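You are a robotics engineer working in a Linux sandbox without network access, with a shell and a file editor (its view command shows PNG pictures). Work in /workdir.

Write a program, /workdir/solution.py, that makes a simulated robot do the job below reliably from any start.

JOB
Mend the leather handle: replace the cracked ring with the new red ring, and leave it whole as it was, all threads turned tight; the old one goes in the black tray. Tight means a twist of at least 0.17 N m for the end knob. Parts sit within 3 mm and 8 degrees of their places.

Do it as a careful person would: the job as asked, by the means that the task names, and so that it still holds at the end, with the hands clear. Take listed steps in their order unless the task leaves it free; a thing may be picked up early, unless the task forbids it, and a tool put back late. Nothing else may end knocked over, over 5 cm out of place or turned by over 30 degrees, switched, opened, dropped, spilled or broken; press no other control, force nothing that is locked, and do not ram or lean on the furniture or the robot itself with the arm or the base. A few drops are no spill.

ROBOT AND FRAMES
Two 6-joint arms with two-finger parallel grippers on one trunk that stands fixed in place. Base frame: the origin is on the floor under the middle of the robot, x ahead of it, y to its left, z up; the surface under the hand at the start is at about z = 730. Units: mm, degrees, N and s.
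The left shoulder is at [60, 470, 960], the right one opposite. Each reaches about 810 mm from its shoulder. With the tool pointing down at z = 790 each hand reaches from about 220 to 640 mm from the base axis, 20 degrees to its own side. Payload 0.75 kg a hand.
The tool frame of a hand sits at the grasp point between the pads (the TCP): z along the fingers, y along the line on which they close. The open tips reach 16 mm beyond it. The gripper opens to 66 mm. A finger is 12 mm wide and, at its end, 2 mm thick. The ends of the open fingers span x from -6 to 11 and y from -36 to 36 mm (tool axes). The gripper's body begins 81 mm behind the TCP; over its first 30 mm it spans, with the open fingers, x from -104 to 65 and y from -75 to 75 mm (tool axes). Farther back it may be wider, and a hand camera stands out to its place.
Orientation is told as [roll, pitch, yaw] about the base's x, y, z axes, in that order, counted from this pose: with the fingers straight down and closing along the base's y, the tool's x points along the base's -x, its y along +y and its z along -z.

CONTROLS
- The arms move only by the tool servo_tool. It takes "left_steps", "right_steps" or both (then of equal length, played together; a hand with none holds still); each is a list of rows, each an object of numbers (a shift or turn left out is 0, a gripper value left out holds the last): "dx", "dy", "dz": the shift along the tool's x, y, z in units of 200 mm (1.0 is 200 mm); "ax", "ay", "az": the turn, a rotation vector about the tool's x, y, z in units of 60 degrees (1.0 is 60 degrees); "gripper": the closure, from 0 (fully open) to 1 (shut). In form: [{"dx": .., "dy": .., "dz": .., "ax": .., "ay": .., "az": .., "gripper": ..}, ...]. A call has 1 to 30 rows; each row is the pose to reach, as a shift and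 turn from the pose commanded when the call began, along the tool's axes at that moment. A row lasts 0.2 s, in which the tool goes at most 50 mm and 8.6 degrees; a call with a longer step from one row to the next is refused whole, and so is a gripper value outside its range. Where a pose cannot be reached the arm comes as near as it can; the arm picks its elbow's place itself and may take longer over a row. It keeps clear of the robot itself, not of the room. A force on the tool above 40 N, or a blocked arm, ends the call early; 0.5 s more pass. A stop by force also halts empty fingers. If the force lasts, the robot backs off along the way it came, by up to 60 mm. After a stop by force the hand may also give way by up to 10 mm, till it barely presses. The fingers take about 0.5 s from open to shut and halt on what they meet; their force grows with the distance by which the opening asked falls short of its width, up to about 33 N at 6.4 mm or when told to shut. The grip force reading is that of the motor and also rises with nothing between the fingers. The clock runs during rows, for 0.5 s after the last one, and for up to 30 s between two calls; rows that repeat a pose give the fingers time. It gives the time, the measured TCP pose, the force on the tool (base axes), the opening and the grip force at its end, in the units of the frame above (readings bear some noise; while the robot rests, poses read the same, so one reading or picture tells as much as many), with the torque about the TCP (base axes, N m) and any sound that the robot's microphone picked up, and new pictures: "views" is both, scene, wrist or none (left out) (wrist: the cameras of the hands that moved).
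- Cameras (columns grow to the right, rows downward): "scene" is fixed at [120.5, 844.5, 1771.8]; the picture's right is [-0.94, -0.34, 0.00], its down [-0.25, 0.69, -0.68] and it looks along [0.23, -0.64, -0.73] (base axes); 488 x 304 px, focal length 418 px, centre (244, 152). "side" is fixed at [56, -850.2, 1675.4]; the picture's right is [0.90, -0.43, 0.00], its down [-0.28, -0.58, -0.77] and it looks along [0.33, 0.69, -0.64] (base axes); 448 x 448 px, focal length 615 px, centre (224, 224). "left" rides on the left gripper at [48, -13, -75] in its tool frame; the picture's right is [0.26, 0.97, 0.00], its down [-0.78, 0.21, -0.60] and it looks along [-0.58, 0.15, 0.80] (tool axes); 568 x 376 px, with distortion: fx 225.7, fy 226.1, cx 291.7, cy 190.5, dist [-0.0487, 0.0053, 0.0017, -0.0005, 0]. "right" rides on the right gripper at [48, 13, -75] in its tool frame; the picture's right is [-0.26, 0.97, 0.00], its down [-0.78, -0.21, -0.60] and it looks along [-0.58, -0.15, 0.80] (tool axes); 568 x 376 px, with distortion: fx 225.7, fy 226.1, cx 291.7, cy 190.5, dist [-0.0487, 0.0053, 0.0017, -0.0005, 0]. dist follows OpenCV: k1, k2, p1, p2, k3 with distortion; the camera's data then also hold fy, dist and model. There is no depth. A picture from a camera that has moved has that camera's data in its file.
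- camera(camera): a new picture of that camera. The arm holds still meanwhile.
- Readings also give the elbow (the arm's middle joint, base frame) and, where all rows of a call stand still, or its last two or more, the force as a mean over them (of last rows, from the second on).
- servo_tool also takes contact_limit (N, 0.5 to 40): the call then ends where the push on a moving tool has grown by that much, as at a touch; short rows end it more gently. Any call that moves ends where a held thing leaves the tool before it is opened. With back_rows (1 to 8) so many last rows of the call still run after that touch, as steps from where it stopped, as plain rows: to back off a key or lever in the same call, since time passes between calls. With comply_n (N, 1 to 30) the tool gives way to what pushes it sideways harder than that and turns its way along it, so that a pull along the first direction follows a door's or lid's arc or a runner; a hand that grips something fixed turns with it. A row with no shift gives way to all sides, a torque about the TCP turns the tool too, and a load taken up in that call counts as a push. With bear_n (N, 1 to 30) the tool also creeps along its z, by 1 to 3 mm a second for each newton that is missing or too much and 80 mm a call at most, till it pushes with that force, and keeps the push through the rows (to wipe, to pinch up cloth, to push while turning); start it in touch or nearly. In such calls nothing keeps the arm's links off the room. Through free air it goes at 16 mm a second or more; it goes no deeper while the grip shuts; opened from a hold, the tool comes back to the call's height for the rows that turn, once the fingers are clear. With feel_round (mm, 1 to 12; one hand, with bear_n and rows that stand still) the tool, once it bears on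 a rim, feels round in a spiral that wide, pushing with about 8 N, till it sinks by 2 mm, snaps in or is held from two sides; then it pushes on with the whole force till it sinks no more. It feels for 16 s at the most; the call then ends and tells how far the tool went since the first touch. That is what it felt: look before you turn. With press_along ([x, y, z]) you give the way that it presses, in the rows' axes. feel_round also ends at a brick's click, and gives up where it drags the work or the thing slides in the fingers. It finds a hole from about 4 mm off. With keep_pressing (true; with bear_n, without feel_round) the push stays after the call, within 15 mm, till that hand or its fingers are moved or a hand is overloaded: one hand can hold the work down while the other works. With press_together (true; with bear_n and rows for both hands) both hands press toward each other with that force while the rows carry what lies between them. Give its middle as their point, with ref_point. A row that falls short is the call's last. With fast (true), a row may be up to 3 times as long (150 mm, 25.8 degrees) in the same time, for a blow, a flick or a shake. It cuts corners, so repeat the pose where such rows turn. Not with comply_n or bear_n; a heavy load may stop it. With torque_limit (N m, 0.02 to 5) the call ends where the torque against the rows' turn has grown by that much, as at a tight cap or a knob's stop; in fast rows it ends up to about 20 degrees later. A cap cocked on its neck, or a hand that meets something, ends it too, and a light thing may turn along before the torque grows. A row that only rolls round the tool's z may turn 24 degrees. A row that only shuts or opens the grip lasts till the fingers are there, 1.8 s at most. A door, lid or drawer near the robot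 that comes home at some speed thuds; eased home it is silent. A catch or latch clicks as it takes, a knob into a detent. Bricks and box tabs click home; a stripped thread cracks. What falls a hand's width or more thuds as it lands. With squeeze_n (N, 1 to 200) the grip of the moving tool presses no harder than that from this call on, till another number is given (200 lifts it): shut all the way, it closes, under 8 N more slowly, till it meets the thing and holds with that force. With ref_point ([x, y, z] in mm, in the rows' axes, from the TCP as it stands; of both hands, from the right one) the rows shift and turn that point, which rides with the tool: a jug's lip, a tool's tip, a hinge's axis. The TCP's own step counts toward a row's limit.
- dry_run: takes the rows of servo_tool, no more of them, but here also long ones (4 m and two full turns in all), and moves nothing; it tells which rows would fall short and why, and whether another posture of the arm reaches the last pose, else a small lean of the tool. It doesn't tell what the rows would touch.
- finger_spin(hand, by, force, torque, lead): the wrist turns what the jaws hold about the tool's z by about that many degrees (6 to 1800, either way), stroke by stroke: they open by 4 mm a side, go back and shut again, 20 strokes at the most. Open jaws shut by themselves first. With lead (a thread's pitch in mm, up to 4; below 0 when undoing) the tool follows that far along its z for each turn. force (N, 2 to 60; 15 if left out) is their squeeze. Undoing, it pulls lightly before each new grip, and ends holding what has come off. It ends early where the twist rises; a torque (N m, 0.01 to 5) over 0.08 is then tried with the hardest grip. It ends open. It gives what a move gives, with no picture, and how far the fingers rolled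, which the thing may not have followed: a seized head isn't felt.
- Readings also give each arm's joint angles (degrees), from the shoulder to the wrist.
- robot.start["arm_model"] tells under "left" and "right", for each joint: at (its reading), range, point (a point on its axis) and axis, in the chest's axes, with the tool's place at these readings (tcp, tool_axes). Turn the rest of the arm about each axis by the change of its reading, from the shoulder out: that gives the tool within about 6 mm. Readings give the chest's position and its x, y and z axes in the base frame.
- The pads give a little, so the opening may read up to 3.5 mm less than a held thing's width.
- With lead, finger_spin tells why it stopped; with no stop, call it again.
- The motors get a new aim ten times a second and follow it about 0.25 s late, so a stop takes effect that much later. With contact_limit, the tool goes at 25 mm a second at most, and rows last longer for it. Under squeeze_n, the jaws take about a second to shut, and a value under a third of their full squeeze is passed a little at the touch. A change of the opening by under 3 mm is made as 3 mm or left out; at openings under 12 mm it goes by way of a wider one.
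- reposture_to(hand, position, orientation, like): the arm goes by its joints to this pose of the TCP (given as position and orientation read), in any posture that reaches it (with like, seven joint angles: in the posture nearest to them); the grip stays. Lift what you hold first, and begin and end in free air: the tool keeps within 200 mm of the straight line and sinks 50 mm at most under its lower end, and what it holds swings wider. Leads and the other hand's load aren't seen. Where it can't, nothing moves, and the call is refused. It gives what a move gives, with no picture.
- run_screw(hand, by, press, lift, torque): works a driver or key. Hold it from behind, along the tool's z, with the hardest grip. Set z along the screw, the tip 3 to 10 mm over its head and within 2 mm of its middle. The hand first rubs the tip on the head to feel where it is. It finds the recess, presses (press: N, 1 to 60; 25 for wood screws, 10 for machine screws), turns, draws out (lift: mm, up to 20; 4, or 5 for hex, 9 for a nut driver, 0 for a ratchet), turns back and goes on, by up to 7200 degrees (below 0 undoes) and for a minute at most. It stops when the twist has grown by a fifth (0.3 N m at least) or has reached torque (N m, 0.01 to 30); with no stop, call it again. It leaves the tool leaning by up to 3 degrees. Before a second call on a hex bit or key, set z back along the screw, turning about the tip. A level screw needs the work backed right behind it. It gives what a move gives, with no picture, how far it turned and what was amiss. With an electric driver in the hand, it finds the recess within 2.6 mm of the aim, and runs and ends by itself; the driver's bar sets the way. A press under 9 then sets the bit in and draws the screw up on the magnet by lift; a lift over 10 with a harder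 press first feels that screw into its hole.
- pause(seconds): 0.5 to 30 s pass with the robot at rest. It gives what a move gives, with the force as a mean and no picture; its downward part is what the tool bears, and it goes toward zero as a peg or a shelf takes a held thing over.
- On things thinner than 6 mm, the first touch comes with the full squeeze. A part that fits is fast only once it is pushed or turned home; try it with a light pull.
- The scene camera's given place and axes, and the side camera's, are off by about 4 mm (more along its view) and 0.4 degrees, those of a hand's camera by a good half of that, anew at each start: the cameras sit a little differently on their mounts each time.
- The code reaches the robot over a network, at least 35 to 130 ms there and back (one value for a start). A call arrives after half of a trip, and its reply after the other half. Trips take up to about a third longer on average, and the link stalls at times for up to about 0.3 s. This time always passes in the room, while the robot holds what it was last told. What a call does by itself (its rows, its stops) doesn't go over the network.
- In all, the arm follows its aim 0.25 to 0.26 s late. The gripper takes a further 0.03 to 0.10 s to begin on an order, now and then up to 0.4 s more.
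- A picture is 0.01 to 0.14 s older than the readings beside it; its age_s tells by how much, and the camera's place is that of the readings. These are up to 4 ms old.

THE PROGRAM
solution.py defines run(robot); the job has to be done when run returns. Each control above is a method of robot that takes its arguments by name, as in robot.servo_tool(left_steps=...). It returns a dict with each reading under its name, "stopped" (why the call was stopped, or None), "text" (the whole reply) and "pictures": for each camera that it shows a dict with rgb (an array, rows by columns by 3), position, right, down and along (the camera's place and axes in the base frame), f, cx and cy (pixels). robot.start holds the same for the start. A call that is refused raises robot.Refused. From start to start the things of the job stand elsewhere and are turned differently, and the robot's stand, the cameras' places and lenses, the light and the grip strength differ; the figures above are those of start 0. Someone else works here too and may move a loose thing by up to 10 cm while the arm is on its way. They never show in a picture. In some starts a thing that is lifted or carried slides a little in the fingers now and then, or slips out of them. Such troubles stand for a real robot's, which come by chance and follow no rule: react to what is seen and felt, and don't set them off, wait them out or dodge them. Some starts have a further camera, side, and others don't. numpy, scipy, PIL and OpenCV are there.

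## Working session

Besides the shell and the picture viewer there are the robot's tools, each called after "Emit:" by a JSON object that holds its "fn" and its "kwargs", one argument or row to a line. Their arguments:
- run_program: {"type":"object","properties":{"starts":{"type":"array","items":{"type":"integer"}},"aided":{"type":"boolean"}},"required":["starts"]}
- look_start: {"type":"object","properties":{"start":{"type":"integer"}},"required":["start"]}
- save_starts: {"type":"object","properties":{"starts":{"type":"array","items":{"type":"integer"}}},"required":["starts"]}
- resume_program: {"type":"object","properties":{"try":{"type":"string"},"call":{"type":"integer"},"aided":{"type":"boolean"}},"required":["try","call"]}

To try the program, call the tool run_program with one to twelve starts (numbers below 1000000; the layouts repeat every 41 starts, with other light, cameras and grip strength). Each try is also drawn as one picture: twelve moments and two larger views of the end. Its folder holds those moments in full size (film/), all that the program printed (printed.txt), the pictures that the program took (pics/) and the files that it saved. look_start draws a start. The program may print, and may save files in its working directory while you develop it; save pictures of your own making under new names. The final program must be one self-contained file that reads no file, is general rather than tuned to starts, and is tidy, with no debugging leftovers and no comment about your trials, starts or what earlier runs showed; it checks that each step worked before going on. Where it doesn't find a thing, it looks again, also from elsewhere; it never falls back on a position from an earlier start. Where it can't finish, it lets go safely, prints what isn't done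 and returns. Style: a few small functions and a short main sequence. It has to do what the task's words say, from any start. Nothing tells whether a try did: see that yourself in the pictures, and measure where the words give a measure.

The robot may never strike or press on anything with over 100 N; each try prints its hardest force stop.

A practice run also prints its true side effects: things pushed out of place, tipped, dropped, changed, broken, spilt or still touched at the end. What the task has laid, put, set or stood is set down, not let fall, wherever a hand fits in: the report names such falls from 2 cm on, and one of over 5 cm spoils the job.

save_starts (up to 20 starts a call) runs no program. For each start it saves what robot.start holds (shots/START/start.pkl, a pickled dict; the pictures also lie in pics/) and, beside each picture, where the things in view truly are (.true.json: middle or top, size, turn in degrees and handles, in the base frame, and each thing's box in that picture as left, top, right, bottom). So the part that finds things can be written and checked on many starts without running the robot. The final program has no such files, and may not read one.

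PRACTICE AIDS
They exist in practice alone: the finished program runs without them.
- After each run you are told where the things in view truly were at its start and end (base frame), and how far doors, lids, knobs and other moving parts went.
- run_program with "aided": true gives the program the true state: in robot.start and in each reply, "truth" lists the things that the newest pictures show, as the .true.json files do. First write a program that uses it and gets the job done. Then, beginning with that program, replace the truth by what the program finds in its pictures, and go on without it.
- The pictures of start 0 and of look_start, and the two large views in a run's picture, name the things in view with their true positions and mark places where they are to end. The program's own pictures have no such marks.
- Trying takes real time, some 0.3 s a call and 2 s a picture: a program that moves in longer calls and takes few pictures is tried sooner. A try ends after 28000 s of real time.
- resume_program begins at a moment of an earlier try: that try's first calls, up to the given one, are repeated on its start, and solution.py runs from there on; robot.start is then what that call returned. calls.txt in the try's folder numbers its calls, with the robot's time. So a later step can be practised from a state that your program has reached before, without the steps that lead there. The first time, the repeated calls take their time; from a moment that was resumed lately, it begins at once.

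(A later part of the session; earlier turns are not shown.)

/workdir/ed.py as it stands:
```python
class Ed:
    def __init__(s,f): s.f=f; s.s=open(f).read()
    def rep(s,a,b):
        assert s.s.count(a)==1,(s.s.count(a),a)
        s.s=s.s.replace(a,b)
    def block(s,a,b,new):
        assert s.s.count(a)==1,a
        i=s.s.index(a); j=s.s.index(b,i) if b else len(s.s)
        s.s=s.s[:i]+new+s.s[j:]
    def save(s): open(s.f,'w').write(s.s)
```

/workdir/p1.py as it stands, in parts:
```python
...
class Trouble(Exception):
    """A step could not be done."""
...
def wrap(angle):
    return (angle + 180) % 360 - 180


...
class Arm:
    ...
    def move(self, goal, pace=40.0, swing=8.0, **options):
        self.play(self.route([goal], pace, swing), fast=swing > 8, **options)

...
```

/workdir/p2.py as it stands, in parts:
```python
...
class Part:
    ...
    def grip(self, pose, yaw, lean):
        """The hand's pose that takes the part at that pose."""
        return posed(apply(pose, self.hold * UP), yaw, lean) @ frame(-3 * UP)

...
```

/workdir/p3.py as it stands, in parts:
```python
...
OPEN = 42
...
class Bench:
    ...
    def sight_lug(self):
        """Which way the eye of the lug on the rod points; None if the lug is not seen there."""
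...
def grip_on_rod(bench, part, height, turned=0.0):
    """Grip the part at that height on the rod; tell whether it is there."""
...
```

Emit:
{"fn": "run_program", "kwargs": {
  "starts": [34,36,38,39,61,62,74,84,85,86,87,92],
  "aided": true
}}

```text
start 34: the program ran to its end; ended at 1059 s after 489 calls; force stops 0; side effects: none; picture: runs/023_start34/film.png
truly, at the start (base frame, mm): handle vice middle [413.0, 125.0, 825.0], turned -87.0 degrees; brown ring middle [412.0, 125.0, 801.0], turned -87.0 degrees; cream ring middle [412.0, 125.0, 815.0], turned -87.0 degrees; red ring middle [389.0, 378.0, 741.0], turned -74.0 degrees; cream ring middle [412.0, 125.0, 843.0], turned -87.0 degrees; green ring middle [412.0, 125.0, 857.0], turned -87.0 degrees; cream ring middle [412.0, 125.0, 871.0], turned -87.0 degrees; brown ring middle [412.0, 125.0, 885.0], turned -87.0 degrees; ferrule middle [412.0, 125.0, 897.0], turned -87.0 degrees; strap lug middle [413.0, 114.0, 906.0], turned -87.0 degrees; end knob middle [412.0, 125.0, 921.0], turned -87.0 degrees; cracked ring middle [412.0, 125.0, 829.0], turned -87.0 degrees; black tray top [360.0, -165.0, 734.0], turned -90.0 degrees; black tray middle [360.0, -165.0, 737.0], turned -90.0 degrees
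truly, at the end (base frame, mm): handle vice middle [413.0, 125.0, 825.0], turned -87.0 degrees; brown ring middle [412.0, 125.0, 801.0], turned -87.0 degrees; cream ring middle [412.0, 125.0, 815.0], turned -87.0 degrees; red ring middle [411.0, 125.0, 829.0], turned -101.0 degrees; cream ring middle [412.0, 125.0, 843.0], turned -81.0 degrees; green ring middle [411.0, 125.0, 857.0], turned -81.0 degrees; cream ring middle [411.0, 125.0, 871.0], turned -82.0 degrees; brown ring middle [412.0, 125.0, 885.0], turned -82.0 degrees; ferrule middle [411.0, 125.0, 897.0], turned -52.0 degrees; strap lug middle [412.0, 115.0, 906.0], turned -85.0 degrees; end knob middle [412.0, 125.0, 921.0], turned 154.0 degrees; cracked ring middle [372.0, -153.0, 741.0], turned -43.0 degrees; black tray top [360.0, -165.0, 734.0], turned -90.0 degrees; spares tray middle [389.0, 378.0, 737.0], turned -74.0 degrees
The handle is mended.

start 36: the program ran to its end; ended at 1087 s after 519 calls; force stops 0; side effects: none; picture: runs/023_start36/film.png
truly, at the start (base frame, mm): handle vice middle [436.0, 120.0, 825.0], turned -94.0 degrees; brown ring middle [435.0, 120.0, 801.0], turned -95.0 degrees; cream ring middle [435.0, 120.0, 815.0], turned -94.0 degrees; red ring middle [430.0, 414.0, 741.0], turned -79.0 degrees; cream ring middle [435.0, 120.0, 843.0], turned -95.0 degrees; green ring middle [435.0, 120.0, 857.0], turned -94.0 degrees; cream ring middle [435.0, 120.0, 871.0], turned -94.0 degrees; brown ring middle [435.0, 120.0, 885.0], turned -94.0 degrees; ferrule middle [435.0, 120.0, 897.0], turned -94.0 degrees; strap lug middle [434.0, 110.0, 906.0], turned -94.0 degrees; end knob middle [435.0, 120.0, 921.0], turned -94.0 degrees;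 cracked ring middle [435.0, 120.0, 829.0], turned -94.0 degrees; black tray top [429.0, -185.0, 734.0], turned -102.0 degrees; black tray middle [429.0, -185.0, 737.0], turned -102.0 degrees
truly, at the end (base frame, mm): handle vice middle [435.0, 121.0, 825.0], turned -94.0 degrees; brown ring middle [434.0, 121.0, 801.0], turned -94.0 degrees; cream ring middle [434.0, 121.0, 815.0], turned -94.0 degrees; red ring middle [434.0, 121.0, 829.0], turned -115.0 degrees; cream ring middle [434.0, 121.0, 843.0], turned -84.0 degrees; green ring middle [434.0, 121.0, 857.0], turned -97.0 degrees; cream ring middle [434.0, 121.0, 871.0], turned -69.0 degrees; brown ring middle [434.0, 121.0, 885.0], turned -98.0 degrees; ferrule middle [434.0, 121.0, 897.0], turned -98.0 degrees; strap lug middle [433.0, 110.0, 906.0], turned -92.0 degrees; end knob middle [434.0, 121.0, 921.0], turned 160.0 degrees; cracked ring middle [440.0, -184.0, 741.0], turned -115.0 degrees; black tray top [429.0, -185.0, 734.0], turned -102.0 degrees; spares tray middle [430.0, 414.0, 737.0], turned -79.0 degrees
take off the cracked ring: a part slipped out of the fingers
The handle is mended.

start 38: the program ran to its end; ended at 1207 s after 531 calls; force stops 0; side effects: none; picture: runs/023_start38/film.png
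truly, at the start (base frame, mm): handle vice middle [398.0, 120.0, 825.0], turned -77.0 degrees; brown ring middle [397.0, 120.0, 801.0], turned -77.0 degrees; cream ring middle [397.0, 120.0, 815.0], turned -77.0 degrees; red ring middle [383.0, 385.0, 741.0], turned -89.0 degrees; cream ring middle [397.0, 120.0, 843.0], turned -77.0 degrees; green ring middle [397.0, 120.0, 857.0], turned -77.0 degrees; cream ring middle [397.0, 120.0, 871.0], turned -77.0 degrees; brown ring middle [397.0, 120.0, 885.0], turned -77.0 degrees; ferrule middle [397.0, 120.0, 897.0], turned -77.0 degrees; strap lug middle [399.0, 110.0, 906.0], turned -77.0 degrees; end knob middle [397.0, 120.0, 921.0], turned -77.0 degrees; cracked ring middle [397.0, 120.0, 829.0], turned -77.0 degrees; black tray top [380.0, -193.0, 734.0], turned -87.0 degrees; spares tray middle [383.0, 385.0, 737.0], turned -89.0 degrees; black tray middle [380.0, -193.0, 737.0], turned -87.0 degrees; leaflet middle [655.0, 11.0, 863.0], turned -93.0 degrees
truly, at the end (base frame, mm): handle vice middle [397.0, 120.0, 825.0], turned -77.0 degrees; brown ring middle [396.0, 120.0, 801.0], turned -77.0 degrees; cream ring middle [396.0, 120.0, 815.0], turned -77.0 degrees; red ring middle [396.0, 120.0, 829.0], turned -113.0 degrees; cream ring middle [396.0, 120.0, 843.0], turned -83.0 degrees; green ring middle [397.0, 120.0, 857.0], turned -83.0 degrees; cream ring middle [396.0, 120.0, 871.0], turned -68.0 degrees; brown ring middle [396.0, 120.0, 885.0], turned 84.0 degrees; ferrule middle [396.0, 120.0, 897.0], turned -42.0 degrees; strap lug middle [399.0, 110.0, 906.0], turned -75.0 degrees; end knob middle [396.0, 120.0, 921.0], turned 12.0 degrees; cracked ring middle [389.0, -184.0, 741.0],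 turned -38.0 degrees; black tray top [380.0, -193.0, 734.0], turned -87.0 degrees; spares tray middle [383.0, 385.0, 737.0], turned -89.0 degrees
The handle is mended.

start 39: the program ran to its end; ended at 1131 s after 531 calls; force stops 0; side effects: none; picture: runs/023_start39/film.png
truly, at the start (base frame, mm): handle vice middle [449.0, 123.0, 825.0], turned -94.0 degrees; brown ring middle [448.0, 123.0, 801.0], turned -94.0 degrees; cream ring middle [448.0, 123.0, 815.0], turned -94.0 degrees; red ring middle [415.0, 390.0, 741.0], turned -68.0 degrees; cream ring middle [448.0, 123.0, 843.0], turned -94.0 degrees; green ring middle [448.0, 123.0, 857.0], turned -94.0 degrees; cream ring middle [448.0, 123.0, 871.0], turned -94.0 degrees; brown ring middle [448.0, 123.0, 885.0], turned -94.0 degrees; ferrule middle [448.0, 123.0, 897.0], turned -94.0 degrees; strap lug middle [447.0, 112.0, 906.0], turned -94.0 degrees; end knob middle [448.0, 123.0, 921.0], turned -94.0 degrees; cracked ring middle [448.0, 123.0, 829.0], turned -94.0 degrees; black tray top [424.0, -191.0, 734.0], turned -103.0 degrees; black tray middle [424.0, -191.0, 737.0], turned -103.0 degrees; spares tray middle [415.0, 390.0, 737.0], turned -68.0 degrees
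truly, at the end (base frame, mm): handle vice middle [449.0, 123.0, 825.0], turned -94.0 degrees; brown ring middle [448.0, 123.0, 801.0], turned -94.0 degrees; cream ring middle [448.0, 123.0, 815.0], turned -94.0 degrees; red ring middle [448.0, 124.0, 829.0], turned -96.0 degrees; cream ring middle [448.0, 124.0, 843.0], turned -93.0 degrees; green ring middle [447.0, 123.0, 857.0], turned -100.0 degrees; cream ring middle [447.0, 123.0, 871.0], turned -64.0 degrees; brown ring middle [447.0, 123.0, 885.0], turned -75.0 degrees; ferrule middle [447.0, 123.0, 897.0], turned -93.0 degrees; strap lug middle [447.0, 113.0, 906.0], turned -93.0 degrees; end knob middle [448.0, 123.0, 921.0], turned 91.0 degrees; cracked ring middle [432.0, -188.0, 741.0], turned 119.0 degrees; black tray top [424.0, -191.0, 734.0], turned -103.0 degrees; spares tray middle [415.0, 390.0, 737.0], turned -68.0 degrees
The handle is mended.

start 61: the program ran to its end; ended at 1092 s after 533 calls; force stops 0; side effects: none; picture: runs/023_start61/film.png
truly, at the start (base frame, mm): handle vice middle [401.0, 119.0, 825.0], turned -93.0 degrees; brown ring middle [400.0, 120.0, 801.0], turned -93.0 degrees; cream ring middle [400.0, 120.0, 815.0], turned -93.0 degrees; red ring middle [327.0, 380.0, 741.0], turned -95.0 degrees; cream ring middle [400.0, 120.0, 843.0], turned -93.0 degrees; green ring middle [400.0, 120.0, 857.0], turned -93.0 degrees; cream ring middle [400.0, 120.0, 871.0], turned -93.0 degrees; brown ring middle [400.0, 120.0, 885.0], turned -93.0 degrees; ferrule middle [400.0, 120.0, 897.0], turned -93.0 degrees; strap lug middle [399.0, 109.0, 906.0], turned -93.0 degrees; end knob middle [400.0, 120.0, 921.0], turned -93.0 degrees;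 cracked ring middle [400.0, 120.0, 829.0], turned -93.0 degrees; black tray top [379.0, -198.0, 734.0], turned -111.0 degrees; black tray middle [379.0, -198.0, 737.0], turned -111.0 degrees; spares tray middle [327.0, 380.0, 737.0], turned -95.0 degrees
truly, at the end (base frame, mm): handle vice middle [401.0, 120.0, 825.0], turned -93.0 degrees; brown ring middle [400.0, 120.0, 801.0], turned -93.0 degrees; cream ring middle [400.0, 120.0, 815.0], turned -93.0 degrees; red ring middle [399.0, 120.0, 829.0], turned -119.0 degrees; cream ring middle [399.0, 120.0, 843.0], turned -91.0 degrees; green ring middle [399.0, 121.0, 857.0], turned -91.0 degrees; cream ring middle [399.0, 120.0, 871.0], turned -62.0 degrees; brown ring middle [399.0, 121.0, 885.0], turned -90.0 degrees; ferrule middle [399.0, 121.0, 897.0], turned -61.0 degrees; strap lug middle [399.0, 110.0, 906.0], turned -93.0 degrees; end knob middle [400.0, 120.0, 921.0], turned 150.0 degrees; cracked ring middle [400.0, -190.0, 741.0], turned -51.0 degrees; black tray top [379.0, -197.0, 734.0], turned -111.0 degrees; spares tray middle [327.0, 380.0, 737.0], turned -95.0 degrees
The handle is mended.

start 62: the program ran to its end; ended at 1180 s after 586 calls; force stops 0; side effects: none; picture: runs/023_start62/film.png
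truly, at the start (base frame, mm): handle vice middle [371.0, 8.0, 825.0], turned -94.0 degrees; brown ring middle [370.0, 8.0, 801.0], turned -94.0 degrees; cream ring middle [370.0, 8.0, 815.0], turned -94.0 degrees; red ring middle [349.0, 306.0, 741.0], turned -99.0 degrees; cream ring middle [370.0, 8.0, 843.0], turned -94.0 degrees; green ring middle [370.0, 8.0, 857.0], turned -94.0 degrees; cream ring middle [370.0, 8.0, 871.0], turned -94.0 degrees; brown ring middle [370.0, 8.0, 885.0], turned -94.0 degrees; ferrule middle [370.0, 8.0, 897.0], turned -94.0 degrees; strap lug middle [369.0, -2.0, 906.0], turned -94.0 degrees; end knob middle [370.0, 8.0, 921.0], turned -94.0 degrees; cracked ring middle [370.0, 8.0, 829.0], turned -94.0 degrees; black tray top [390.0, -289.0, 734.0], turned -90.0 degrees; black tray middle [390.0, -289.0, 737.0], turned -90.0 degrees; spares tray middle [349.0, 306.0, 737.0], turned -99.0 degrees; leaflet middle [669.0, -46.0, 863.0], turned -90.0 degrees
truly, at the end (base frame, mm): handle vice middle [370.0, 8.0, 825.0], turned -94.0 degrees; brown ring middle [369.0, 9.0, 801.0], turned -91.0 degrees; cream ring middle [369.0, 9.0, 815.0], turned -91.0 degrees; red ring middle [369.0, 9.0, 829.0], turned -91.0 degrees; cream ring middle [369.0, 9.0, 843.0], turned -91.0 degrees; green ring middle [369.0, 9.0, 857.0], turned -92.0 degrees; cream ring middle [368.0, 9.0, 871.0], turned -73.0 degrees; brown ring middle [368.0, 9.0, 885.0], turned -94.0 degrees; ferrule middle [369.0, 9.0, 897.0], turned -103.0 degrees; strap lug middle [368.0, -2.0, 906.0], turned -93.0 degrees; end knob middle [369.0, 9.0, 921.0], turned -110.0 degrees; cracked ring middle [396.0, -282.0, 741.0], turned -61.0 degrees; black tray top [390.0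, -289.0, 734.0], turned -90.0 degrees; black tray middle [390.0, -289.0, 737.0], turned -90.0 degrees; spares tray middle [349.0, 306.0, 737.0], turned -99.0 degrees
The handle is mended.

start 74: the program ran to its end; ended at 1288 s after 635 calls; force stops 0; side effects: none; picture: runs/023_start74/film.png
truly, at the start (base frame, mm): handle vice middle [521.0, 209.0, 825.0], turned -87.0 degrees; brown ring middle [520.0, 209.0, 801.0], turned -87.0 degrees; cream ring middle [520.0, 209.0, 815.0], turned -87.0 degrees; red ring middle [528.0, 507.0, 741.0], turned -110.0 degrees; cream ring middle [520.0, 209.0, 843.0], turned -87.0 degrees; green ring middle [520.0, 209.0, 857.0], turned -87.0 degrees; cream ring middle [520.0, 209.0, 871.0], turned -87.0 degrees; brown ring middle [520.0, 209.0, 885.0], turned -87.0 degrees; ferrule middle [520.0, 209.0, 897.0], turned -87.0 degrees; strap lug middle [521.0, 199.0, 906.0], turned -87.0 degrees; end knob middle [520.0, 209.0, 921.0], turned -87.0 degrees; cracked ring middle [520.0, 209.0, 829.0], turned -87.0 degrees; black tray top [553.0, -88.0, 734.0], turned -88.0 degrees; spares tray middle [528.0, 507.0, 737.0], turned -110.0 degrees; black tray middle [553.0, -88.0, 737.0], turned -88.0 degrees
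truly, at the end (base frame, mm): handle vice middle [521.0, 210.0, 825.0], turned -87.0 degrees; brown ring middle [520.0, 210.0, 801.0], turned -87.0 degrees; cream ring middle [520.0, 210.0, 815.0], turned -87.0 degrees; red ring middle [519.0, 209.0, 829.0], turned -140.0 degrees; cream ring middle [519.0, 210.0, 843.0], turned -94.0 degrees; green ring middle [519.0, 210.0, 857.0], turned -101.0 degrees; cream ring middle [520.0, 209.0, 871.0], turned -145.0 degrees; brown ring middle [520.0, 210.0, 885.0], turned -58.0 degrees; ferrule middle [519.0, 210.0, 897.0], turned 5.0 degrees; strap lug middle [520.0, 200.0, 906.0], turned -83.0 degrees; end knob middle [520.0, 210.0, 921.0], turned -47.0 degrees; cracked ring middle [569.0, -78.0, 741.0], turned -113.0 degrees; black tray top [554.0, -88.0, 734.0], turned -87.0 degrees
take off the upper cream ring: a part slipped out of the fingers
take off the upper cream ring: the upper cream ring cannot be taken where it lies
put on the ferrule: a part slipped out of the fingers
The handle is mended.

start 84: the program ran to its end; ended at 1890 s after 977 calls; force stops 0; side effects: none; picture: runs/023_start84/film.png
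truly, at the start (base frame, mm): handle vice middle [505.0, 116.0, 825.0], turned -101.0 degrees; brown ring middle [504.0, 116.0, 801.0], turned -101.0 degrees; cream ring middle [504.0, 116.0, 815.0], turned -101.0 degrees; red ring middle [469.0, 394.0, 741.0], turned -100.0 degrees; cream ring middle [504.0, 116.0, 843.0], turned -101.0 degrees; green ring middle [504.0, 116.0, 857.0], turned -101.0 degrees; cream ring middle [504.0, 116.0, 871.0], turned -101.0 degrees; brown ring middle [504.0, 116.0, 885.0], turned -101.0 degrees; ferrule middle [504.0, 116.0, 897.0], turned -101.0 degrees; strap lug middle [502.0, 106.0, 906.0], turned -101.0 degrees; end knob middle [504.0, 116.0, 921.0], turned -101.0 degrees; cracked ring middle [504.0, 116.0, 829.0], turned -101.0 degrees; black tray top [468.0, -189.0, 734.0], turned -90.0 degrees; black tray middle [468.0, -189.0, 737.0], turned -90.0 degrees
truly, at the end (base frame, mm): handle vice middle [505.0, 116.0, 825.0], turned -101.0 degrees; brown ring middle [504.0, 117.0, 801.0], turned -101.0 degrees; cream ring middle [504.0, 117.0, 815.0], turned -101.0 degrees; red ring middle [504.0, 117.0, 829.0], turned -101.0 degrees; cream ring middle [503.0, 117.0, 843.0], turned 2.0 degrees; green ring middle [503.0, 117.0, 857.0], turned -46.0 degrees; cream ring middle [503.0, 117.0, 871.0], turned -102.0 degrees; brown ring middle [503.0, 117.0, 885.0], turned -47.0 degrees; ferrule middle [503.0, 117.0, 897.0], turned -112.0 degrees; strap lug middle [501.0, 107.0, 906.0], turned -103.0 degrees; end knob middle [504.0, 117.0, 921.0], turned -67.0 degrees; cracked ring middle [480.0, -179.0, 741.0], turned -135.0 degrees; black tray top [468.0, -189.0, 734.0], turned -90.0 degrees
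put on the green ring: a part slipped out of the fingers
put on the lug: the fingers missed the lug
put on the lug: the fingers missed the lug
tighten the knob: the lug does not point the way it did
tighten the knob: the lug does not point the way it did
tighten the knob: the lug does not point the way it did
tighten the knob: the lug does not point the way it did
tighten the knob: the lug does not point the way it did
The handle is mended.

start 85: the program ran to its end; ended at 1109 s after 512 calls; force stops 0; side effects: none; picture: runs/023_start85/film.png
truly, at the start (base frame, mm): handle vice middle [400.0, 218.0, 825.0], turned -108.0 degrees; brown ring middle [399.0, 218.0, 801.0], turned -108.0 degrees; cream ring middle [399.0, 218.0, 815.0], turned -108.0 degrees; red ring middle [309.0, 498.0, 741.0], turned -92.0 degrees; cream ring middle [399.0, 218.0, 843.0], turned -108.0 degrees; green ring middle [399.0, 218.0, 857.0], turned -108.0 degrees; cream ring middle [399.0, 218.0, 871.0], turned -108.0 degrees; brown ring middle [399.0, 218.0, 885.0], turned -108.0 degrees; ferrule middle [399.0, 218.0, 897.0], turned -108.0 degrees; strap lug middle [396.0, 208.0, 906.0], turned -108.0 degrees; end knob middle [399.0, 218.0, 921.0], turned -108.0 degrees; cracked ring middle [399.0, 218.0, 829.0], turned -108.0 degrees; black tray top [372.0, -81.0, 734.0], turned -92.0 degrees; black tray middle [372.0, -81.0, 737.0], turned -92.0 degrees
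truly, at the end (base frame, mm): handle vice middle [399.0, 218.0, 825.0], turned -108.0 degrees; brown ring middle [399.0, 218.0, 801.0], turned -108.0 degrees; cream ring middle [399.0, 218.0, 815.0], turned -108.0 degrees; red ring middle [398.0, 219.0, 829.0], turned -128.0 degrees; cream ring middle [398.0, 219.0, 843.0], turned -38.0 degrees; green ring middle [398.0, 218.0, 857.0], turned -18.0 degrees; cream ring middle [398.0, 218.0, 871.0], turned -77.0 degrees; brown ring middle [398.0, 219.0, 885.0], turned -168.0 degrees; ferrule middle [398.0, 218.0, 897.0], turned -109.0 degrees; strap lug middle [396.0, 209.0, 906.0], turned -106.0 degrees; end knob middle [399.0, 218.0, 921.0], turned 160.0 degrees; cracked ring middle [383.0, -82.0, 741.0], turned 146.0 degrees; black tray top [371.0, -81.0, 734.0], turned -92.0 degrees; spares tray middle [309.0, 498.0, 737.0], turned -92.0 degrees
put on the lug: the fingers missed the lug
The handle is mended.

start 86: the program ran to its end; ended at 1198 s after 536 calls; force stops 0; side effects: none; picture: runs/023_start86/film.png
truly, at the start (base frame, mm): handle vice middle [428.0, 228.0, 825.0], turned -84.0 degrees; brown ring middle [427.0, 228.0, 801.0], turned -84.0 degrees; cream ring middle [427.0, 228.0, 815.0], turned -84.0 degrees; red ring middle [365.0, 487.0, 741.0], turned -82.0 degrees; cream ring middle [427.0, 228.0, 843.0], turned -84.0 degrees; green ring middle [427.0, 228.0, 857.0], turned -84.0 degrees; cream ring middle [427.0, 228.0, 871.0], turned -84.0 degrees; brown ring middle [427.0, 228.0, 885.0], turned -84.0 degrees; ferrule middle [427.0, 228.0, 897.0], turned -84.0 degrees; strap lug middle [428.0, 218.0, 906.0], turned -84.0 degrees; end knob middle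 [427.0, 228.0, 921.0], turned -84.0 degrees; cracked ring middle [427.0, 228.0, 829.0], turned -84.0 degrees; black tray top [431.0, -85.0, 734.0], turned -91.0 degrees; black tray middle [431.0, -85.0, 737.0], turned -91.0 degrees
truly, at the end (base frame, mm): handle vice middle [428.0, 228.0, 825.0], turned -84.0 degrees; brown ring middle [427.0, 228.0, 801.0], turned -84.0 degrees; cream ring middle [427.0, 228.0, 815.0], turned -84.0 degrees; red ring middle [426.0, 228.0, 829.0], turned -116.0 degrees; cream ring middle [426.0, 228.0, 843.0], turned -64.0 degrees; green ring middle [426.0, 229.0, 857.0], turned -82.0 degrees; cream ring middle [426.0, 228.0, 871.0], turned -64.0 degrees; brown ring middle [426.0, 228.0, 885.0], turned -84.0 degrees; ferrule middle [426.0, 228.0, 897.0], turned -84.0 degrees; strap lug middle [428.0, 218.0, 906.0], turned -82.0 degrees; end knob middle [427.0, 228.0, 921.0], turned 13.0 degrees; cracked ring middle [442.0, -76.0, 741.0], turned -33.0 degrees; black tray top [432.0, -85.0, 734.0], turned -91.0 degrees; spares tray middle [365.0, 487.0, 737.0], turned -82.0 degrees
screw on the knob: a part slipped out of the fingers
The handle is mended.

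start 87: the program ran to its end; ended at 1520 s after 797 calls; force stops 0; side effects: none; picture: runs/023_start87/film.png
truly, at the start (base frame, mm): handle vice middle [432.0, 18.0, 825.0], turned -87.0 degrees; brown ring middle [431.0, 18.0, 801.0], turned -87.0 degrees; cream ring middle [431.0, 18.0, 815.0], turned -87.0 degrees; red ring middle [373.0, 303.0, 741.0], turned -66.0 degrees; cream ring middle [431.0, 18.0, 843.0], turned -87.0 degrees; green ring middle [431.0, 18.0, 857.0], turned -87.0 degrees; cream ring middle [431.0, 18.0, 871.0], turned -87.0 degrees; brown ring middle [431.0, 18.0, 885.0], turned -87.0 degrees; ferrule middle [431.0, 18.0, 897.0], turned -87.0 degrees; strap lug middle [431.0, 8.0, 906.0], turned -87.0 degrees; end knob middle [431.0, 18.0, 921.0], turned -87.0 degrees; cracked ring middle [431.0, 18.0, 829.0], turned -87.0 degrees; black tray top [437.0, -288.0, 734.0], turned -77.0 degrees; spares tray middle [373.0, 303.0, 737.0], turned -66.0 degrees; black tray middle [437.0, -288.0, 737.0], turned -77.0 degrees
truly, at the end (base frame, mm): handle vice middle [428.0, 17.0, 825.0], turned -89.0 degrees; brown ring middle [427.0, 17.0, 801.0], turned -89.0 degrees; cream ring middle [427.0, 17.0, 815.0], turned -89.0 degrees; red ring middle [427.0, 17.0, 829.0], turned -53.0 degrees; cream ring middle [427.0, 17.0, 843.0], turned -89.0 degrees; green ring middle [428.0, 18.0, 857.0], turned -136.0 degrees; cream ring middle [428.0, 18.0, 871.0], turned -31.0 degrees; brown ring middle [428.0, 18.0, 885.0], turned -51.0 degrees; ferrule middle [428.0, 18.0, 897.0], turned 29.0 degrees; strap lug middle [428.0, 7.0, 906.0], turned -88.0 degrees; end knob middle [427.0, 17.0, 921.0], turned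 -152.0 degrees; cracked ring middle [452.0, -282.0, 741.0], turned -86.0 degrees; black tray top [437.0, -288.0, 734.0], turned -77.0 degrees; spares tray middle [373.0, 303.0, 737.0], turned -66.0 degrees
take off the green ring: a part slipped out of the fingers
put on the brown ring: the brown ring does not come to rest in its place
put on the brown ring: the brown ring is not where it was set down
put on the lug: a part slipped out of the fingers
put on the lug: a part slipped out of the fingers
The handle is mended.

start 92: the program ran to its end; ended at 1216 s after 615 calls; force stops 0; side effects: none; picture: runs/023_start92/film.png
truly, at the start (base frame, mm): handle vice middle [385.0, 9.0, 825.0], turned -87.0 degrees; brown ring middle [384.0, 9.0, 801.0], turned -87.0 degrees; cream ring middle [384.0, 9.0, 815.0], turned -87.0 degrees; red ring middle [354.0, 296.0, 741.0], turned -67.0 degrees; cream ring middle [384.0, 9.0, 843.0], turned -87.0 degrees; green ring middle [384.0, 9.0, 857.0], turned -87.0 degrees; cream ring middle [384.0, 9.0, 871.0], turned -87.0 degrees; brown ring middle [384.0, 9.0, 885.0], turned -87.0 degrees; ferrule middle [384.0, 9.0, 897.0], turned -87.0 degrees; strap lug middle [384.0, -2.0, 906.0], turned -87.0 degrees; end knob middle [384.0, 9.0, 921.0], turned -87.0 degrees; cracked ring middle [384.0, 9.0, 829.0], turned -87.0 degrees; black tray top [376.0, -293.0, 734.0], turned -85.0 degrees; black tray middle [376.0, -293.0, 737.0], turned -85.0 degrees; spares tray middle [354.0, 296.0, 737.0], turned -67.0 degrees; leaflet middle [669.0, -26.0, 863.0], turned -92.0 degrees
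truly, at the end (base frame, mm): handle vice middle [385.0, 10.0, 825.0], turned -86.0 degrees; brown ring middle [384.0, 10.0, 801.0], turned -86.0 degrees; cream ring middle [384.0, 10.0, 815.0], turned -86.0 degrees; red ring middle [385.0, 10.0, 829.0], turned -50.0 degrees; cream ring middle [384.0, 10.0, 843.0], turned -88.0 degrees; green ring middle [384.0, 10.0, 857.0], turned -28.0 degrees; cream ring middle [385.0, 10.0, 871.0], turned -56.0 degrees; brown ring middle [384.0, 10.0, 885.0], turned -91.0 degrees; ferrule middle [384.0, 10.0, 897.0], turned -46.0 degrees; strap lug middle [385.0, 0.0, 906.0], turned -86.0 degrees; end knob middle [384.0, 10.0, 921.0], turned -100.0 degrees; cracked ring middle [381.0, -299.0, 741.0], turned -56.0 degrees; black tray top [376.0, -293.0, 734.0], turned -85.0 degrees; black tray middle [376.0, -293.0, 737.0], turned -85.0 degrees; spares tray middle [354.0, 296.0, 737.0], turned -67.0 degrees
The handle is mended.
```

```bash
cd /workdir; sed -n '/STEP put_on \[.lug/,/STEP screw_on/p' runs/023_start84/notes.txt | grep -v leads | cut -c1-130; echo; sed -n '/STEP put_on \[.lug/,/STEP screw_on/p' runs/023_start85/notes.txt | head -6 | cut -c1-130; echo;  grep -m1 "lug yaw" runs/023_start84/notes.txt; sed -n '/STEP tighten/,$p' runs/023_start84/notes.txt | grep -v "sight vice" | cut -c1-60 | head -60
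```

```text
[464] STEP put_on ['lug'] 921.5
[466] lug shows 0.82 0.72 [0.44, 1.07] [555.7 323.6 730.1] 0
[468] lug shows 0.79 0.7 [0.35, 0.74] [554.  323.2 730.1] 1
[470] lug shows 0.83 0.69 [0.35, 0.76] [554.2 323.1 730.1] 1
[471] clasp lug 12.2 [-2.   1.2 -3.8]
[471] TROUBLE the fingers missed the lug
[474] sight vice 0.8 0.81 False [ 1.2 -0.4  0. ] [ 0.   0.  -0.2]
[474] STEP put_on ['lug'] 937.4
[476] sight vice 0.8 0.81 False [-2.   0.6  0. ] [-0.   0.   0.1]
[476] lug yaw 0.47 -100.0 [-3.   2.1  0.1]
[479] sight vice 0.82 0.86 False [-2.   0.5  0. ] [ 0.  -0.  -0.3]
[479] lug yaw 0.34 -51.2 [-2.2  1.1  0. ]
[489] ways [0.95, 0.42]
[489] lug shows 0.86 0.7 [0.43, 1.04] [559.6 322.2 730. ] 0
[491] lug shows 0.86 0.77 [0.43, 1.02] [559.9 322.4 730. ] 0
[493] lug shows 0.78 0.7 [0.34, 0.78] [558.5 322.2 730. ] 1
[494] clasp lug 12.0 [-3.9 -0.8 -2.9]
[494] TROUBLE the fingers missed the lug
[497] sight vice 0.8 0.8 False [1.8 0.5 0. ] [0.  0.  0.4]
[497] STEP put_on ['lug'] 981.6
[499] sight vice 0.81 0.8 False [ 0.9 -0.5  0. ] [ 0.   0.  -0.2]
[499] lug yaw 0.47 -108.7 [-1.7  2.9  0. ]
[501] sight vice 0.81 0.81 False [ 0.9 -0.5  0. ] [0.  0.  0.1]
[501] lug yaw 0.43 -111.0 [-2.   3.2  0. ]
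[513] ways [0.94, 0.36]
[513] lug shows 0.84 0.7 [0.44, 1.08] [565.4 320.9 730. ] 0
[515] lug shows 0.84 0.71 [0.45, 1.04] [565.4 320.9 730. ] 0
[518] lug shows 0.78 0.6 [0.36, 0.75] [564.4 320.9 730. ] 1
[519] clasp lug 21.9 [-1.4 -0.4 -0.4]
[521] inspect lug [-1.4  0.  -0.4] (0.71, [1.7, -0.8, -0.2], [-0.0, 0.0, -1.0]) (0.71, [4.5, 0.1, -4.9], [0.0, -0.0, -1.0]) (0.87,
[521] rod 0.81 [ 1.7  1.  -0. ]
[531] thread lug [ 0.9 -2.9  2.4] -0.9 (0, 0)
[534] rubbed lug [-0.5  1.2 -5. ] -1.9
[536] seat lug 13.5 0.2
[540] seat lug 5.1 -1.6
[544] seat lug 0.7 -1.3
[547] STEP screw_on ['knob'] 1107.9

[352] STEP put_on ['lug'] 774.3
[354] lug shows 0.82 0.68 [0.36, 0.99] [446.2 452.7 730. ] 0
[356] lug shows 0.81 0.64 [0.35, 1.05] [445.  452.7 730. ] 0
[357] clasp lug 12.2 [-1.2  0.1 -4.8]
[357] TROUBLE the fingers missed the lug
[360] sight vice 0.83 0.83 False [0. 0. 0.] [-0.  -0.  -0.1]

[25] lug yaw 0.82 -1.4 [0.5 0.2 0.1]
[608] STEP tighten ['knob'] 1212.0
[611] clasp knob 21.4 [-1.5  2.1 -3.8]
[612] wind -124 1316 0.09 0.1 [-1.3, 0.8, -0.7] 
[617] clasp knob 22.1 [-2.5  2.8 -4.4]
[618] wind -124 1192 -0.04 0.05 [-3.4, 1.6, 0.1] 
[622] clasp knob 21.4 [-1.1  2.7 -3.5]
[623] wind -123 1069 0.07 0.09 [-1.1, 1.3, -0.3] 
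[627] clasp knob 21.9 [-1.2  2.1 -4.7]
[628] wind -124 945 0.0 0.06 [-3.4, 1.3, -0.1] 
[632] clasp knob 21.4 [-1.5  2.  -4.2]
[633] wind -123 821 0.07 0.1 [-2.4, 0.3, 0.1] 
[637] clasp knob 21.9 [-0.9  1.9 -4.4]
[638] wind -123 697 0.06 0.08 [-1.5, 1.0, -0.5] 
[642] clasp knob 21.9 [-2.9  2.6 -4. ]
[643] wind -124 573 0.06 0.07 [-1.3, 0.0, -0.1] 
[650] clasp knob 21.4 [-1.7  1.7 -4.5]
[651] wind -123 449 0.01 0.07 [-2.9, 1.0, 0.0] 
[655] clasp knob 22.1 [-1.5  1.8 -5.2]
[656] wind -124 326 -0.02 0.06 [-2.3, 1.2, 0.0] 
[661] clasp knob 21.4 [-3.2  2.7 -4. ]
[662] wind -124 202 -0.01 0.04 [-2.9, 1.8, 0.3] 
[667] clasp knob 21.9 [-0.8  2.  -4.2]
[668] wind -123 78 -0.02 0.05 [-3.4, 1.9, -0.6] 
[672] clasp knob 21.4 [-2.  2. -3.]
[673] wind -18 60 0.1 0.07 [7.6, -6.1, -0.5] 
[676] lug yaw 0.86 -28.9 [ 0.8 -0.5 -0.1]
[678] lug yaw 0.83 -28.9 [ 0.2 -0.5  0. ]
[681] clasp lug 22.8 [-1.4  1.7 -1.4]
[685] lug yaw 0.81 -31.4 [-0.1 -0.6  0.2]
[687] lug yaw 0.83 -31.5 [-0.4 -0.3  0.2]
[690] clasp lug 22.8 [-1.   1.4 -1.1]
[694] lug yaw 0.84 -32.6 [-0.2 -0.1  0.3]
[696] lug yaw 0.83 -32.9 [-0.1  0.1  0.3]
[701] clasp lug 22.8 [-0.6  1.5 -1.9]
[705] lug yaw 0.83 -33.9 [-0.2 -0.   0.4]
[707] lug yaw 0.82 -34.0 [ 0.1 -0.1  0.3]
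[710] clasp lug 22.8 [-1.5  1.4 -2.7]
[714] lug yaw 0.81 -35.6 [-0.   0.3  0.3]
[716] lug yaw 0.81 -35.4 [-0.3  0.   0.3]
[720] clasp lug 22.8 [-0.6  1.8 -1.6]
[721] TROUBLE the lug does not point the way it did
[724] STEP tighten ['knob'] 1426.9
[727] lug yaw 0.79 -33.6 [-0.2 -0.1  0.3]
[729] lug yaw 0.78 -33.4 [0.1 0.1 0.3]
[734] clasp lug 22.8 [-0.6  1.3 -1.5]
[738] lug yaw 0.77 -34.8 [ 0.4 -0.3  0.3]
[740] lug yaw 0.82 -34.3 [-0.2 -0.2  0.3]
[745] clasp lug 22.5 [-1.5  1.4 -3.2]
[749] lug yaw 0.79 -31.7 [-0.1  0.   0.3]
[751] lug yaw 0.75 -31.5 [-0.  -0.   0.3]
[756] clasp lug 22.8 [-1.5  1.5 -2.9]
[760] lug yaw 0.78 -34.1 [-0.  -0.1  0.3]
[762] lug yaw 0.77 -33.8 [-0.1  0.1  0.3]
[766] clasp lug 22.8 [-0.6  1.2 -0.5]
[770] lug yaw 0.78 -36.2 [0.5 0.1 0.2]
[772] lug yaw 0.83 -36.2 [-0.   0.1  0.2]
[778] clasp lug 22.8 [-0.9  1.  -1.3]
[779] TROUBLE the lug does not point the way it did
[782] STEP tighten ['knob'] 1532.0
[785] lug yaw 0.8 -33.7 [0.1 0.4 0.3]
```

```bash
cd /workdir && cat > e.py <<'E'
from ed import Ed
e=Ed('p3.py')
e.block('''    arm = bench.left
    for _ in range(5):
        arm.grip(OPEN)
        eye = bench.sight_lug()''','''    raise Trouble("the lug does not point''','''    arm, swing = bench.left, max(bench.swing, 75)
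    for _ in range(5):
        arm.grip(OPEN)
        eye = bench.sight_lug()
        if eye is not None and abs(wrap(yaw - eye)) < 2.5:
            return
        if eye is not None and grip_on_rod(bench, lug, lug.seat, 6 * np.sign(wrap(eye - yaw))):
            arm.load = None  # the rod bears it
            turned = np.clip(wrap(arm.yaw - bench.facing) + wrap(yaw - eye), -swing, swing)
            arm.move(lug.grip(arm.pose @ lug.held, bench.facing + turned, bench.lean), free=False)
''')
e.save()
E
python3 e.py; for s in runs/02[23]_*; do echo ${s:5} $(grep -E "down lug|clasp lug" $s/notes.txt | head -3 | sed -E 's/^\[[0-9]+\] (down|clasp) lug ([0-9.]*) ?\[.* (-?[0-9.]+) *\].*/\1 \2 z\3/') $(grep -m1 "inspect lug" $s/notes.txt | sed -E 's/.*lug \[[^]]*\] //; s/, \[[^]]*\]\)/)/g'); done
```

```text
022_start14 clasp 22.7 z-1. down z0.8 clasp 22.0 z-2.1 (0.73, [0.4, -0.1, -0.2]) (0.74, [1.2, -0.0, -2.3]) (0.74, [0.7, -0.1, -1.3])
022_start18 clasp 22.6 z-2.6 down z0.3 clasp 22.6 z-1.7 (0.84, [0.3, -0.1, -0.3]) (0.83, [0.5, -0.1, -0.8]) (0.84, [0.4, -0.1, -0.5])
022_start19 clasp 22.6 z-3.5 down z-1.3 clasp 22.8 z-2.7 (0.68, [0.4, -0.3, -0.3]) (0.68, [0.9, -0.2, -1.0]) (0.69, [0.9, -0.2, -1.0])
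022_start22 clasp 22.6 z-2.4 down z0.5 clasp 22.6 z-1.9 (0.77, [0.1, -0.3, -0.4]) (0.78, [0.7, -0.1, -1.7]) (0.76, [-0.1, -0.4, -0.2])
022_start23 clasp 22.5 z-1.7 down z0.4 clasp 22.5 z-2.8 (0.7, [0.6, 0.1, -0.1]) (0.72, [0.7, 0.1, -0.5]) (0.7, [-0.1, -0.2, 1.0])
022_start24 clasp 22.4 z-2.9 down z1.5 clasp 22.8 z-1.6 (0.79, [0.6, -0.2, 0.2]) (0.8, [0.5, -0.2, 0.4]) (0.8, [0.4, -0.2, 0.6])
022_start25 clasp 22.7 z-0.5 down z0.5 clasp 22.7 z-2.3 (0.7, [0.0, -0.2, -0.5]) (0.73, [0.6, -0.0, -1.6]) (0.73, [0.6, -0.0, -1.6])
022_start26 clasp 22.8 z-2.1 down z1. clasp 22.8 z-1.7 (0.8, [0.2, -0.2, 0.4]) (0.81, [-0.1, -0.2, 0.9]) (0.81, [-0.1, -0.2, 0.9])
022_start27 clasp 22.7 z-1.6 down z0.9 clasp 22.7 z-1.6 (0.81, [0.0, -0.1, -0.0]) (0.82, [0.1, -0.1, -0.1]) (0.82, [0.1, -0.1, -0.1])
022_start28 clasp 22.6 z-1.7 down z0.4 clasp 22.6 z-1.7 (0.8, [0.5, -0.4, -0.1]) (0.8, [0.6, -0.4, -0.1]) (0.79, [0.0, -0.5, 0.7])
022_start29 clasp 22.6 z-2.2 down z0.2 clasp 22.6 z-1.7 (0.82, [-0.1, -0.3, -0.4]) (0.81, [0.3, -0.1, -1.2]) (0.83, [-0.6, -0.4, 0.5])
022_start31 clasp 22.6 z-2.7 down z1.6 clasp 22.6 z-8.5 (0.53, [0.8, 1.0, 0.4]) (0.86, [-5.3, -0.1, 9.0]) (0.86, [-6.4, -0.4, 10.7])
023_start34 clasp 22.6 z-2.1 down z0.4 clasp 22.4 z-2.8 (0.78, [-1.0, -0.2, -0.3]) (0.78, [-0.7, -0.2, -0.7]) (0.78, [-1.1, -0.3, -0.0])
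023_start36 clasp 22.7 z-3.2 down z0.3 clasp 22.7 z-2.2 (0.74, [-0.9, -0.1, -0.1]) (0.76, [-0.7, 0.0, -0.8]) (0.78, [-1.3, -0.1, 0.1])
023_start38 clasp 22.8 z-0.8 down z-0. clasp 22.8 z-1.2 (0.79, [0.1, -0.6, -0.3]) (0.81, [0.6, -0.5, -1.1]) (0.81, [0.6, -0.5, -1.2])
023_start39 clasp 22.6 z-2.2 down z0.5 clasp 22.6 z-1.7 (0.86, [0.4, -0.3, -0.3]) (0.86, [0.9, -0.2, -1.1]) (0.86, [0.1, -0.4, 0.2])
023_start61 clasp 22.5 z-2.8 down z-0.9 clasp 22.5 z-1.4 (0.75, [0.1, -0.2, -0.5]) (0.78, [0.9, 0.0, -2.2]) (0.77, [0.6, -0.1, -1.6])
023_start62 clasp 22.4 z-2.7 down z0.4 clasp 22.4 z-2.1 (0.58, [0.7, -0.3, -0.1]) (0.61, [0.8, -0.3, -0.5]) (0.76, [-0.7, -0.9, 2.8])
023_start74 clasp 22.9 z-0.4 down z0.5 clasp 22.7 z-1.2 (0.79, [1.4, -0.4, -0.5]) (0.81, [2.1, -0.2, -1.9]) (0.81, [2.3, -0.1, -2.2])
023_start84 clasp 22.5 z-0.6 down z-0.9 clasp 12.2 z-3.8 (0.71, [1.7, -0.8, -0.2]) (0.71, [4.5, 0.1, -4.9]) (0.87, [5.3, 0.7, -6.5])
023_start85 clasp 22.4 z-1.9 down z-0.8 clasp 12.2 z-4.8 (0.87, [0.4, -0.4, -0.5]) (0.84, [0.9, -0.2, -1.5]) (0.85, [0.5, -0.4, -0.9])
023_start86 clasp 22.6 z-2.5 down z0.3 clasp 22.0 z-2.2 (0.86, [0.3, -0.3, -0.2]) (0.86, [0.4, -0.2, -0.5]) (0.85, [0.1, -0.3, 0.1])
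023_start87 clasp 21.8 z-2.6 down z1.1 clasp 21.8 z-1.3 (0.42, [3.0, -0.7, -0.3]) (0.45, [3.9, -0.3, -2.4]) (0.41, [11.1, -0.1, -5.8])
023_start92 clasp 22.7 z-1.8 down z0.8 clasp 22.3 z-1.3 (0.78, [0.4, -0.2, -0.0]) (0.79, [0.6, -0.1, -0.7]) (0.8, [-0.1, -0.3, 0.8])
```

```bash
cd /workdir && sed -n '/STEP put_on \[.brown/,/STEP put_on \[.ferrule/p' runs/023_start87/notes.txt | grep -v "sight vice" | cut -c1-210; echo; grep -B9 "cannot be taken" runs/023_start74/notes.txt | cut -c1-170
```

```text
[425] STEP put_on ['brown ring'] 830.0
[427] brown ring shows 0.94 0.9 [0.36, 0.15] [487.8 159.5 730.1] 0
[432] brown ring shows 0.89 0.8 [0.33, 0.03] [486.8 160.  730.1] 0
[435] brown ring shows 0.88 0.79 [0.31, -0.0] [486.3 160.3 730.1] 0
[436] clasp brown ring 23.8 [-4.3  0.1 -3.2]
[438] inspect brown ring [-4.3  0.1 -3.2] (0.58, [1.4, -1.2, -0.2], [0.0, 0.0, 3.0]) (0.89, [4.7, 0.7, -5.9], [0.0, -0.0, -4.0]) (0.9, [4.7, 0.6, -5.9], [0.0, -0.0, -3.0])
[438] rod 0.73 [-1.4  2.2 -0. ]
[443] thread brown ring [-0.  -1.5 -4.3] 4.3 (0, 0)
[445] seat brown ring 39.3 0.6
[449] seat brown ring 39.7 -0.5
[453] seat brown ring inf -0.3
[453] TROUBLE the brown ring does not come to rest in its place
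[455] inspect brown ring [ 0.5  0.7 -9. ] (0.87, [0.0, -0.4, -0.2], [0.0, 0.0, 7.0]) (0.87, [0.6, -0.4, -1.4], [-0.0, 0.0, 7.0]) (0.89, [-1.2, -0.5, 1.3], [-0.0, 5.0, 4.0])
[457] down brown ring [ 2.2 -3.  -2.9] 3.7
[460] ways [0.04, 0.01]
[460] brown ring shows 0.02 0.0 [-0.0, -0.01] [478.4 144.5 730. ] 0
[460] TROUBLE the brown ring is not where it was set down
[462] STEP put_on ['brown ring'] 923.4
[465] clasp brown ring 11.7 [-2.7 -0.3 -3. ]
[468] clasp brown ring 11.7 [-3.2  0.9 -2.8]
[478] leads brown ring [(0.83, [388.0, 132.0]), (0.78, [384.0, 132.0]), (0.71, [382.0, 134.0]), (0.1, [466.0, -26.0]), (0.04, [316.0, 332.0]), (0.04, [414.0, 336.0])]
[480] ways [0.96, 0.68]
[480] brown ring shows 0.93 0.86 [0.39, 0.1] [388.7 134.4 730. ] 0
[482] brown ring shows 0.94 0.87 [0.34, 0.07] [388.7 134.5 730. ] 0
[484] brown ring shows 0.79 0.6 [0.21, 0.01] [388.2 135.3 730. ] 0
[487] brown ring shows 0.79 0.62 [0.32, -0.09] [388.2 135.2 730. ] 0
[488] clasp brown ring 23.8 [-3.4  0.5 -3.3]
[490] inspect brown ring [-3.4 -0.  -3.3] (0.8, [0.6, -0.8, -0.4], [0.0, -0.0, 4.0]) (0.9, [2.8, 0.6, -4.5], [0.0, -0.0, -3.0]) (0.9, [3.1, 0.6, -4.7], [0.0, -1.0, -2.0])
[490] rod 0.72 [-1.5  2.  -0. ]
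[497] thread brown ring [-0.3 -0.3 -7.7] 0.9 (0, 0)
[500] seat brown ring -1.1 4.2
[501] STEP put_on ['ferrule'] 994.1

[192] STEP take_off ['upper cream ring'] 406.1
[196] clasp upper cream ring 11.9 [-1.2 -0.  -4.7]
[201] clasp upper cream ring 11.9 [-2.  -0.8 -3.8]
[210] leads upper cream ring [(0.18, [508.0, 336.0]), (0.13, [556.0, 168.0]), (0.1, [568.0, 200.0]), (0.1, [216.0, 208.0]), (0.09, [286.0, 142.0]), (0.09, [508.0, 318.0])
[212] ways [0.79, 0.54]
[212] upper cream ring shows 0.76 0.62 [0.07, 0.15] [513.1 324.3 730. ] 0
[214] ways [0.77, 0.5]
[214] upper cream ring shows 0.75 0.4 [0.12, 0.03] [531.6 340.8 730. ] 0
[217] upper cream ring shows 0.64 0.37 [0.33, 0.09] [532.5 341.7 730. ] 0
[217] TROUBLE the upper cream ring cannot be taken where it lies
```

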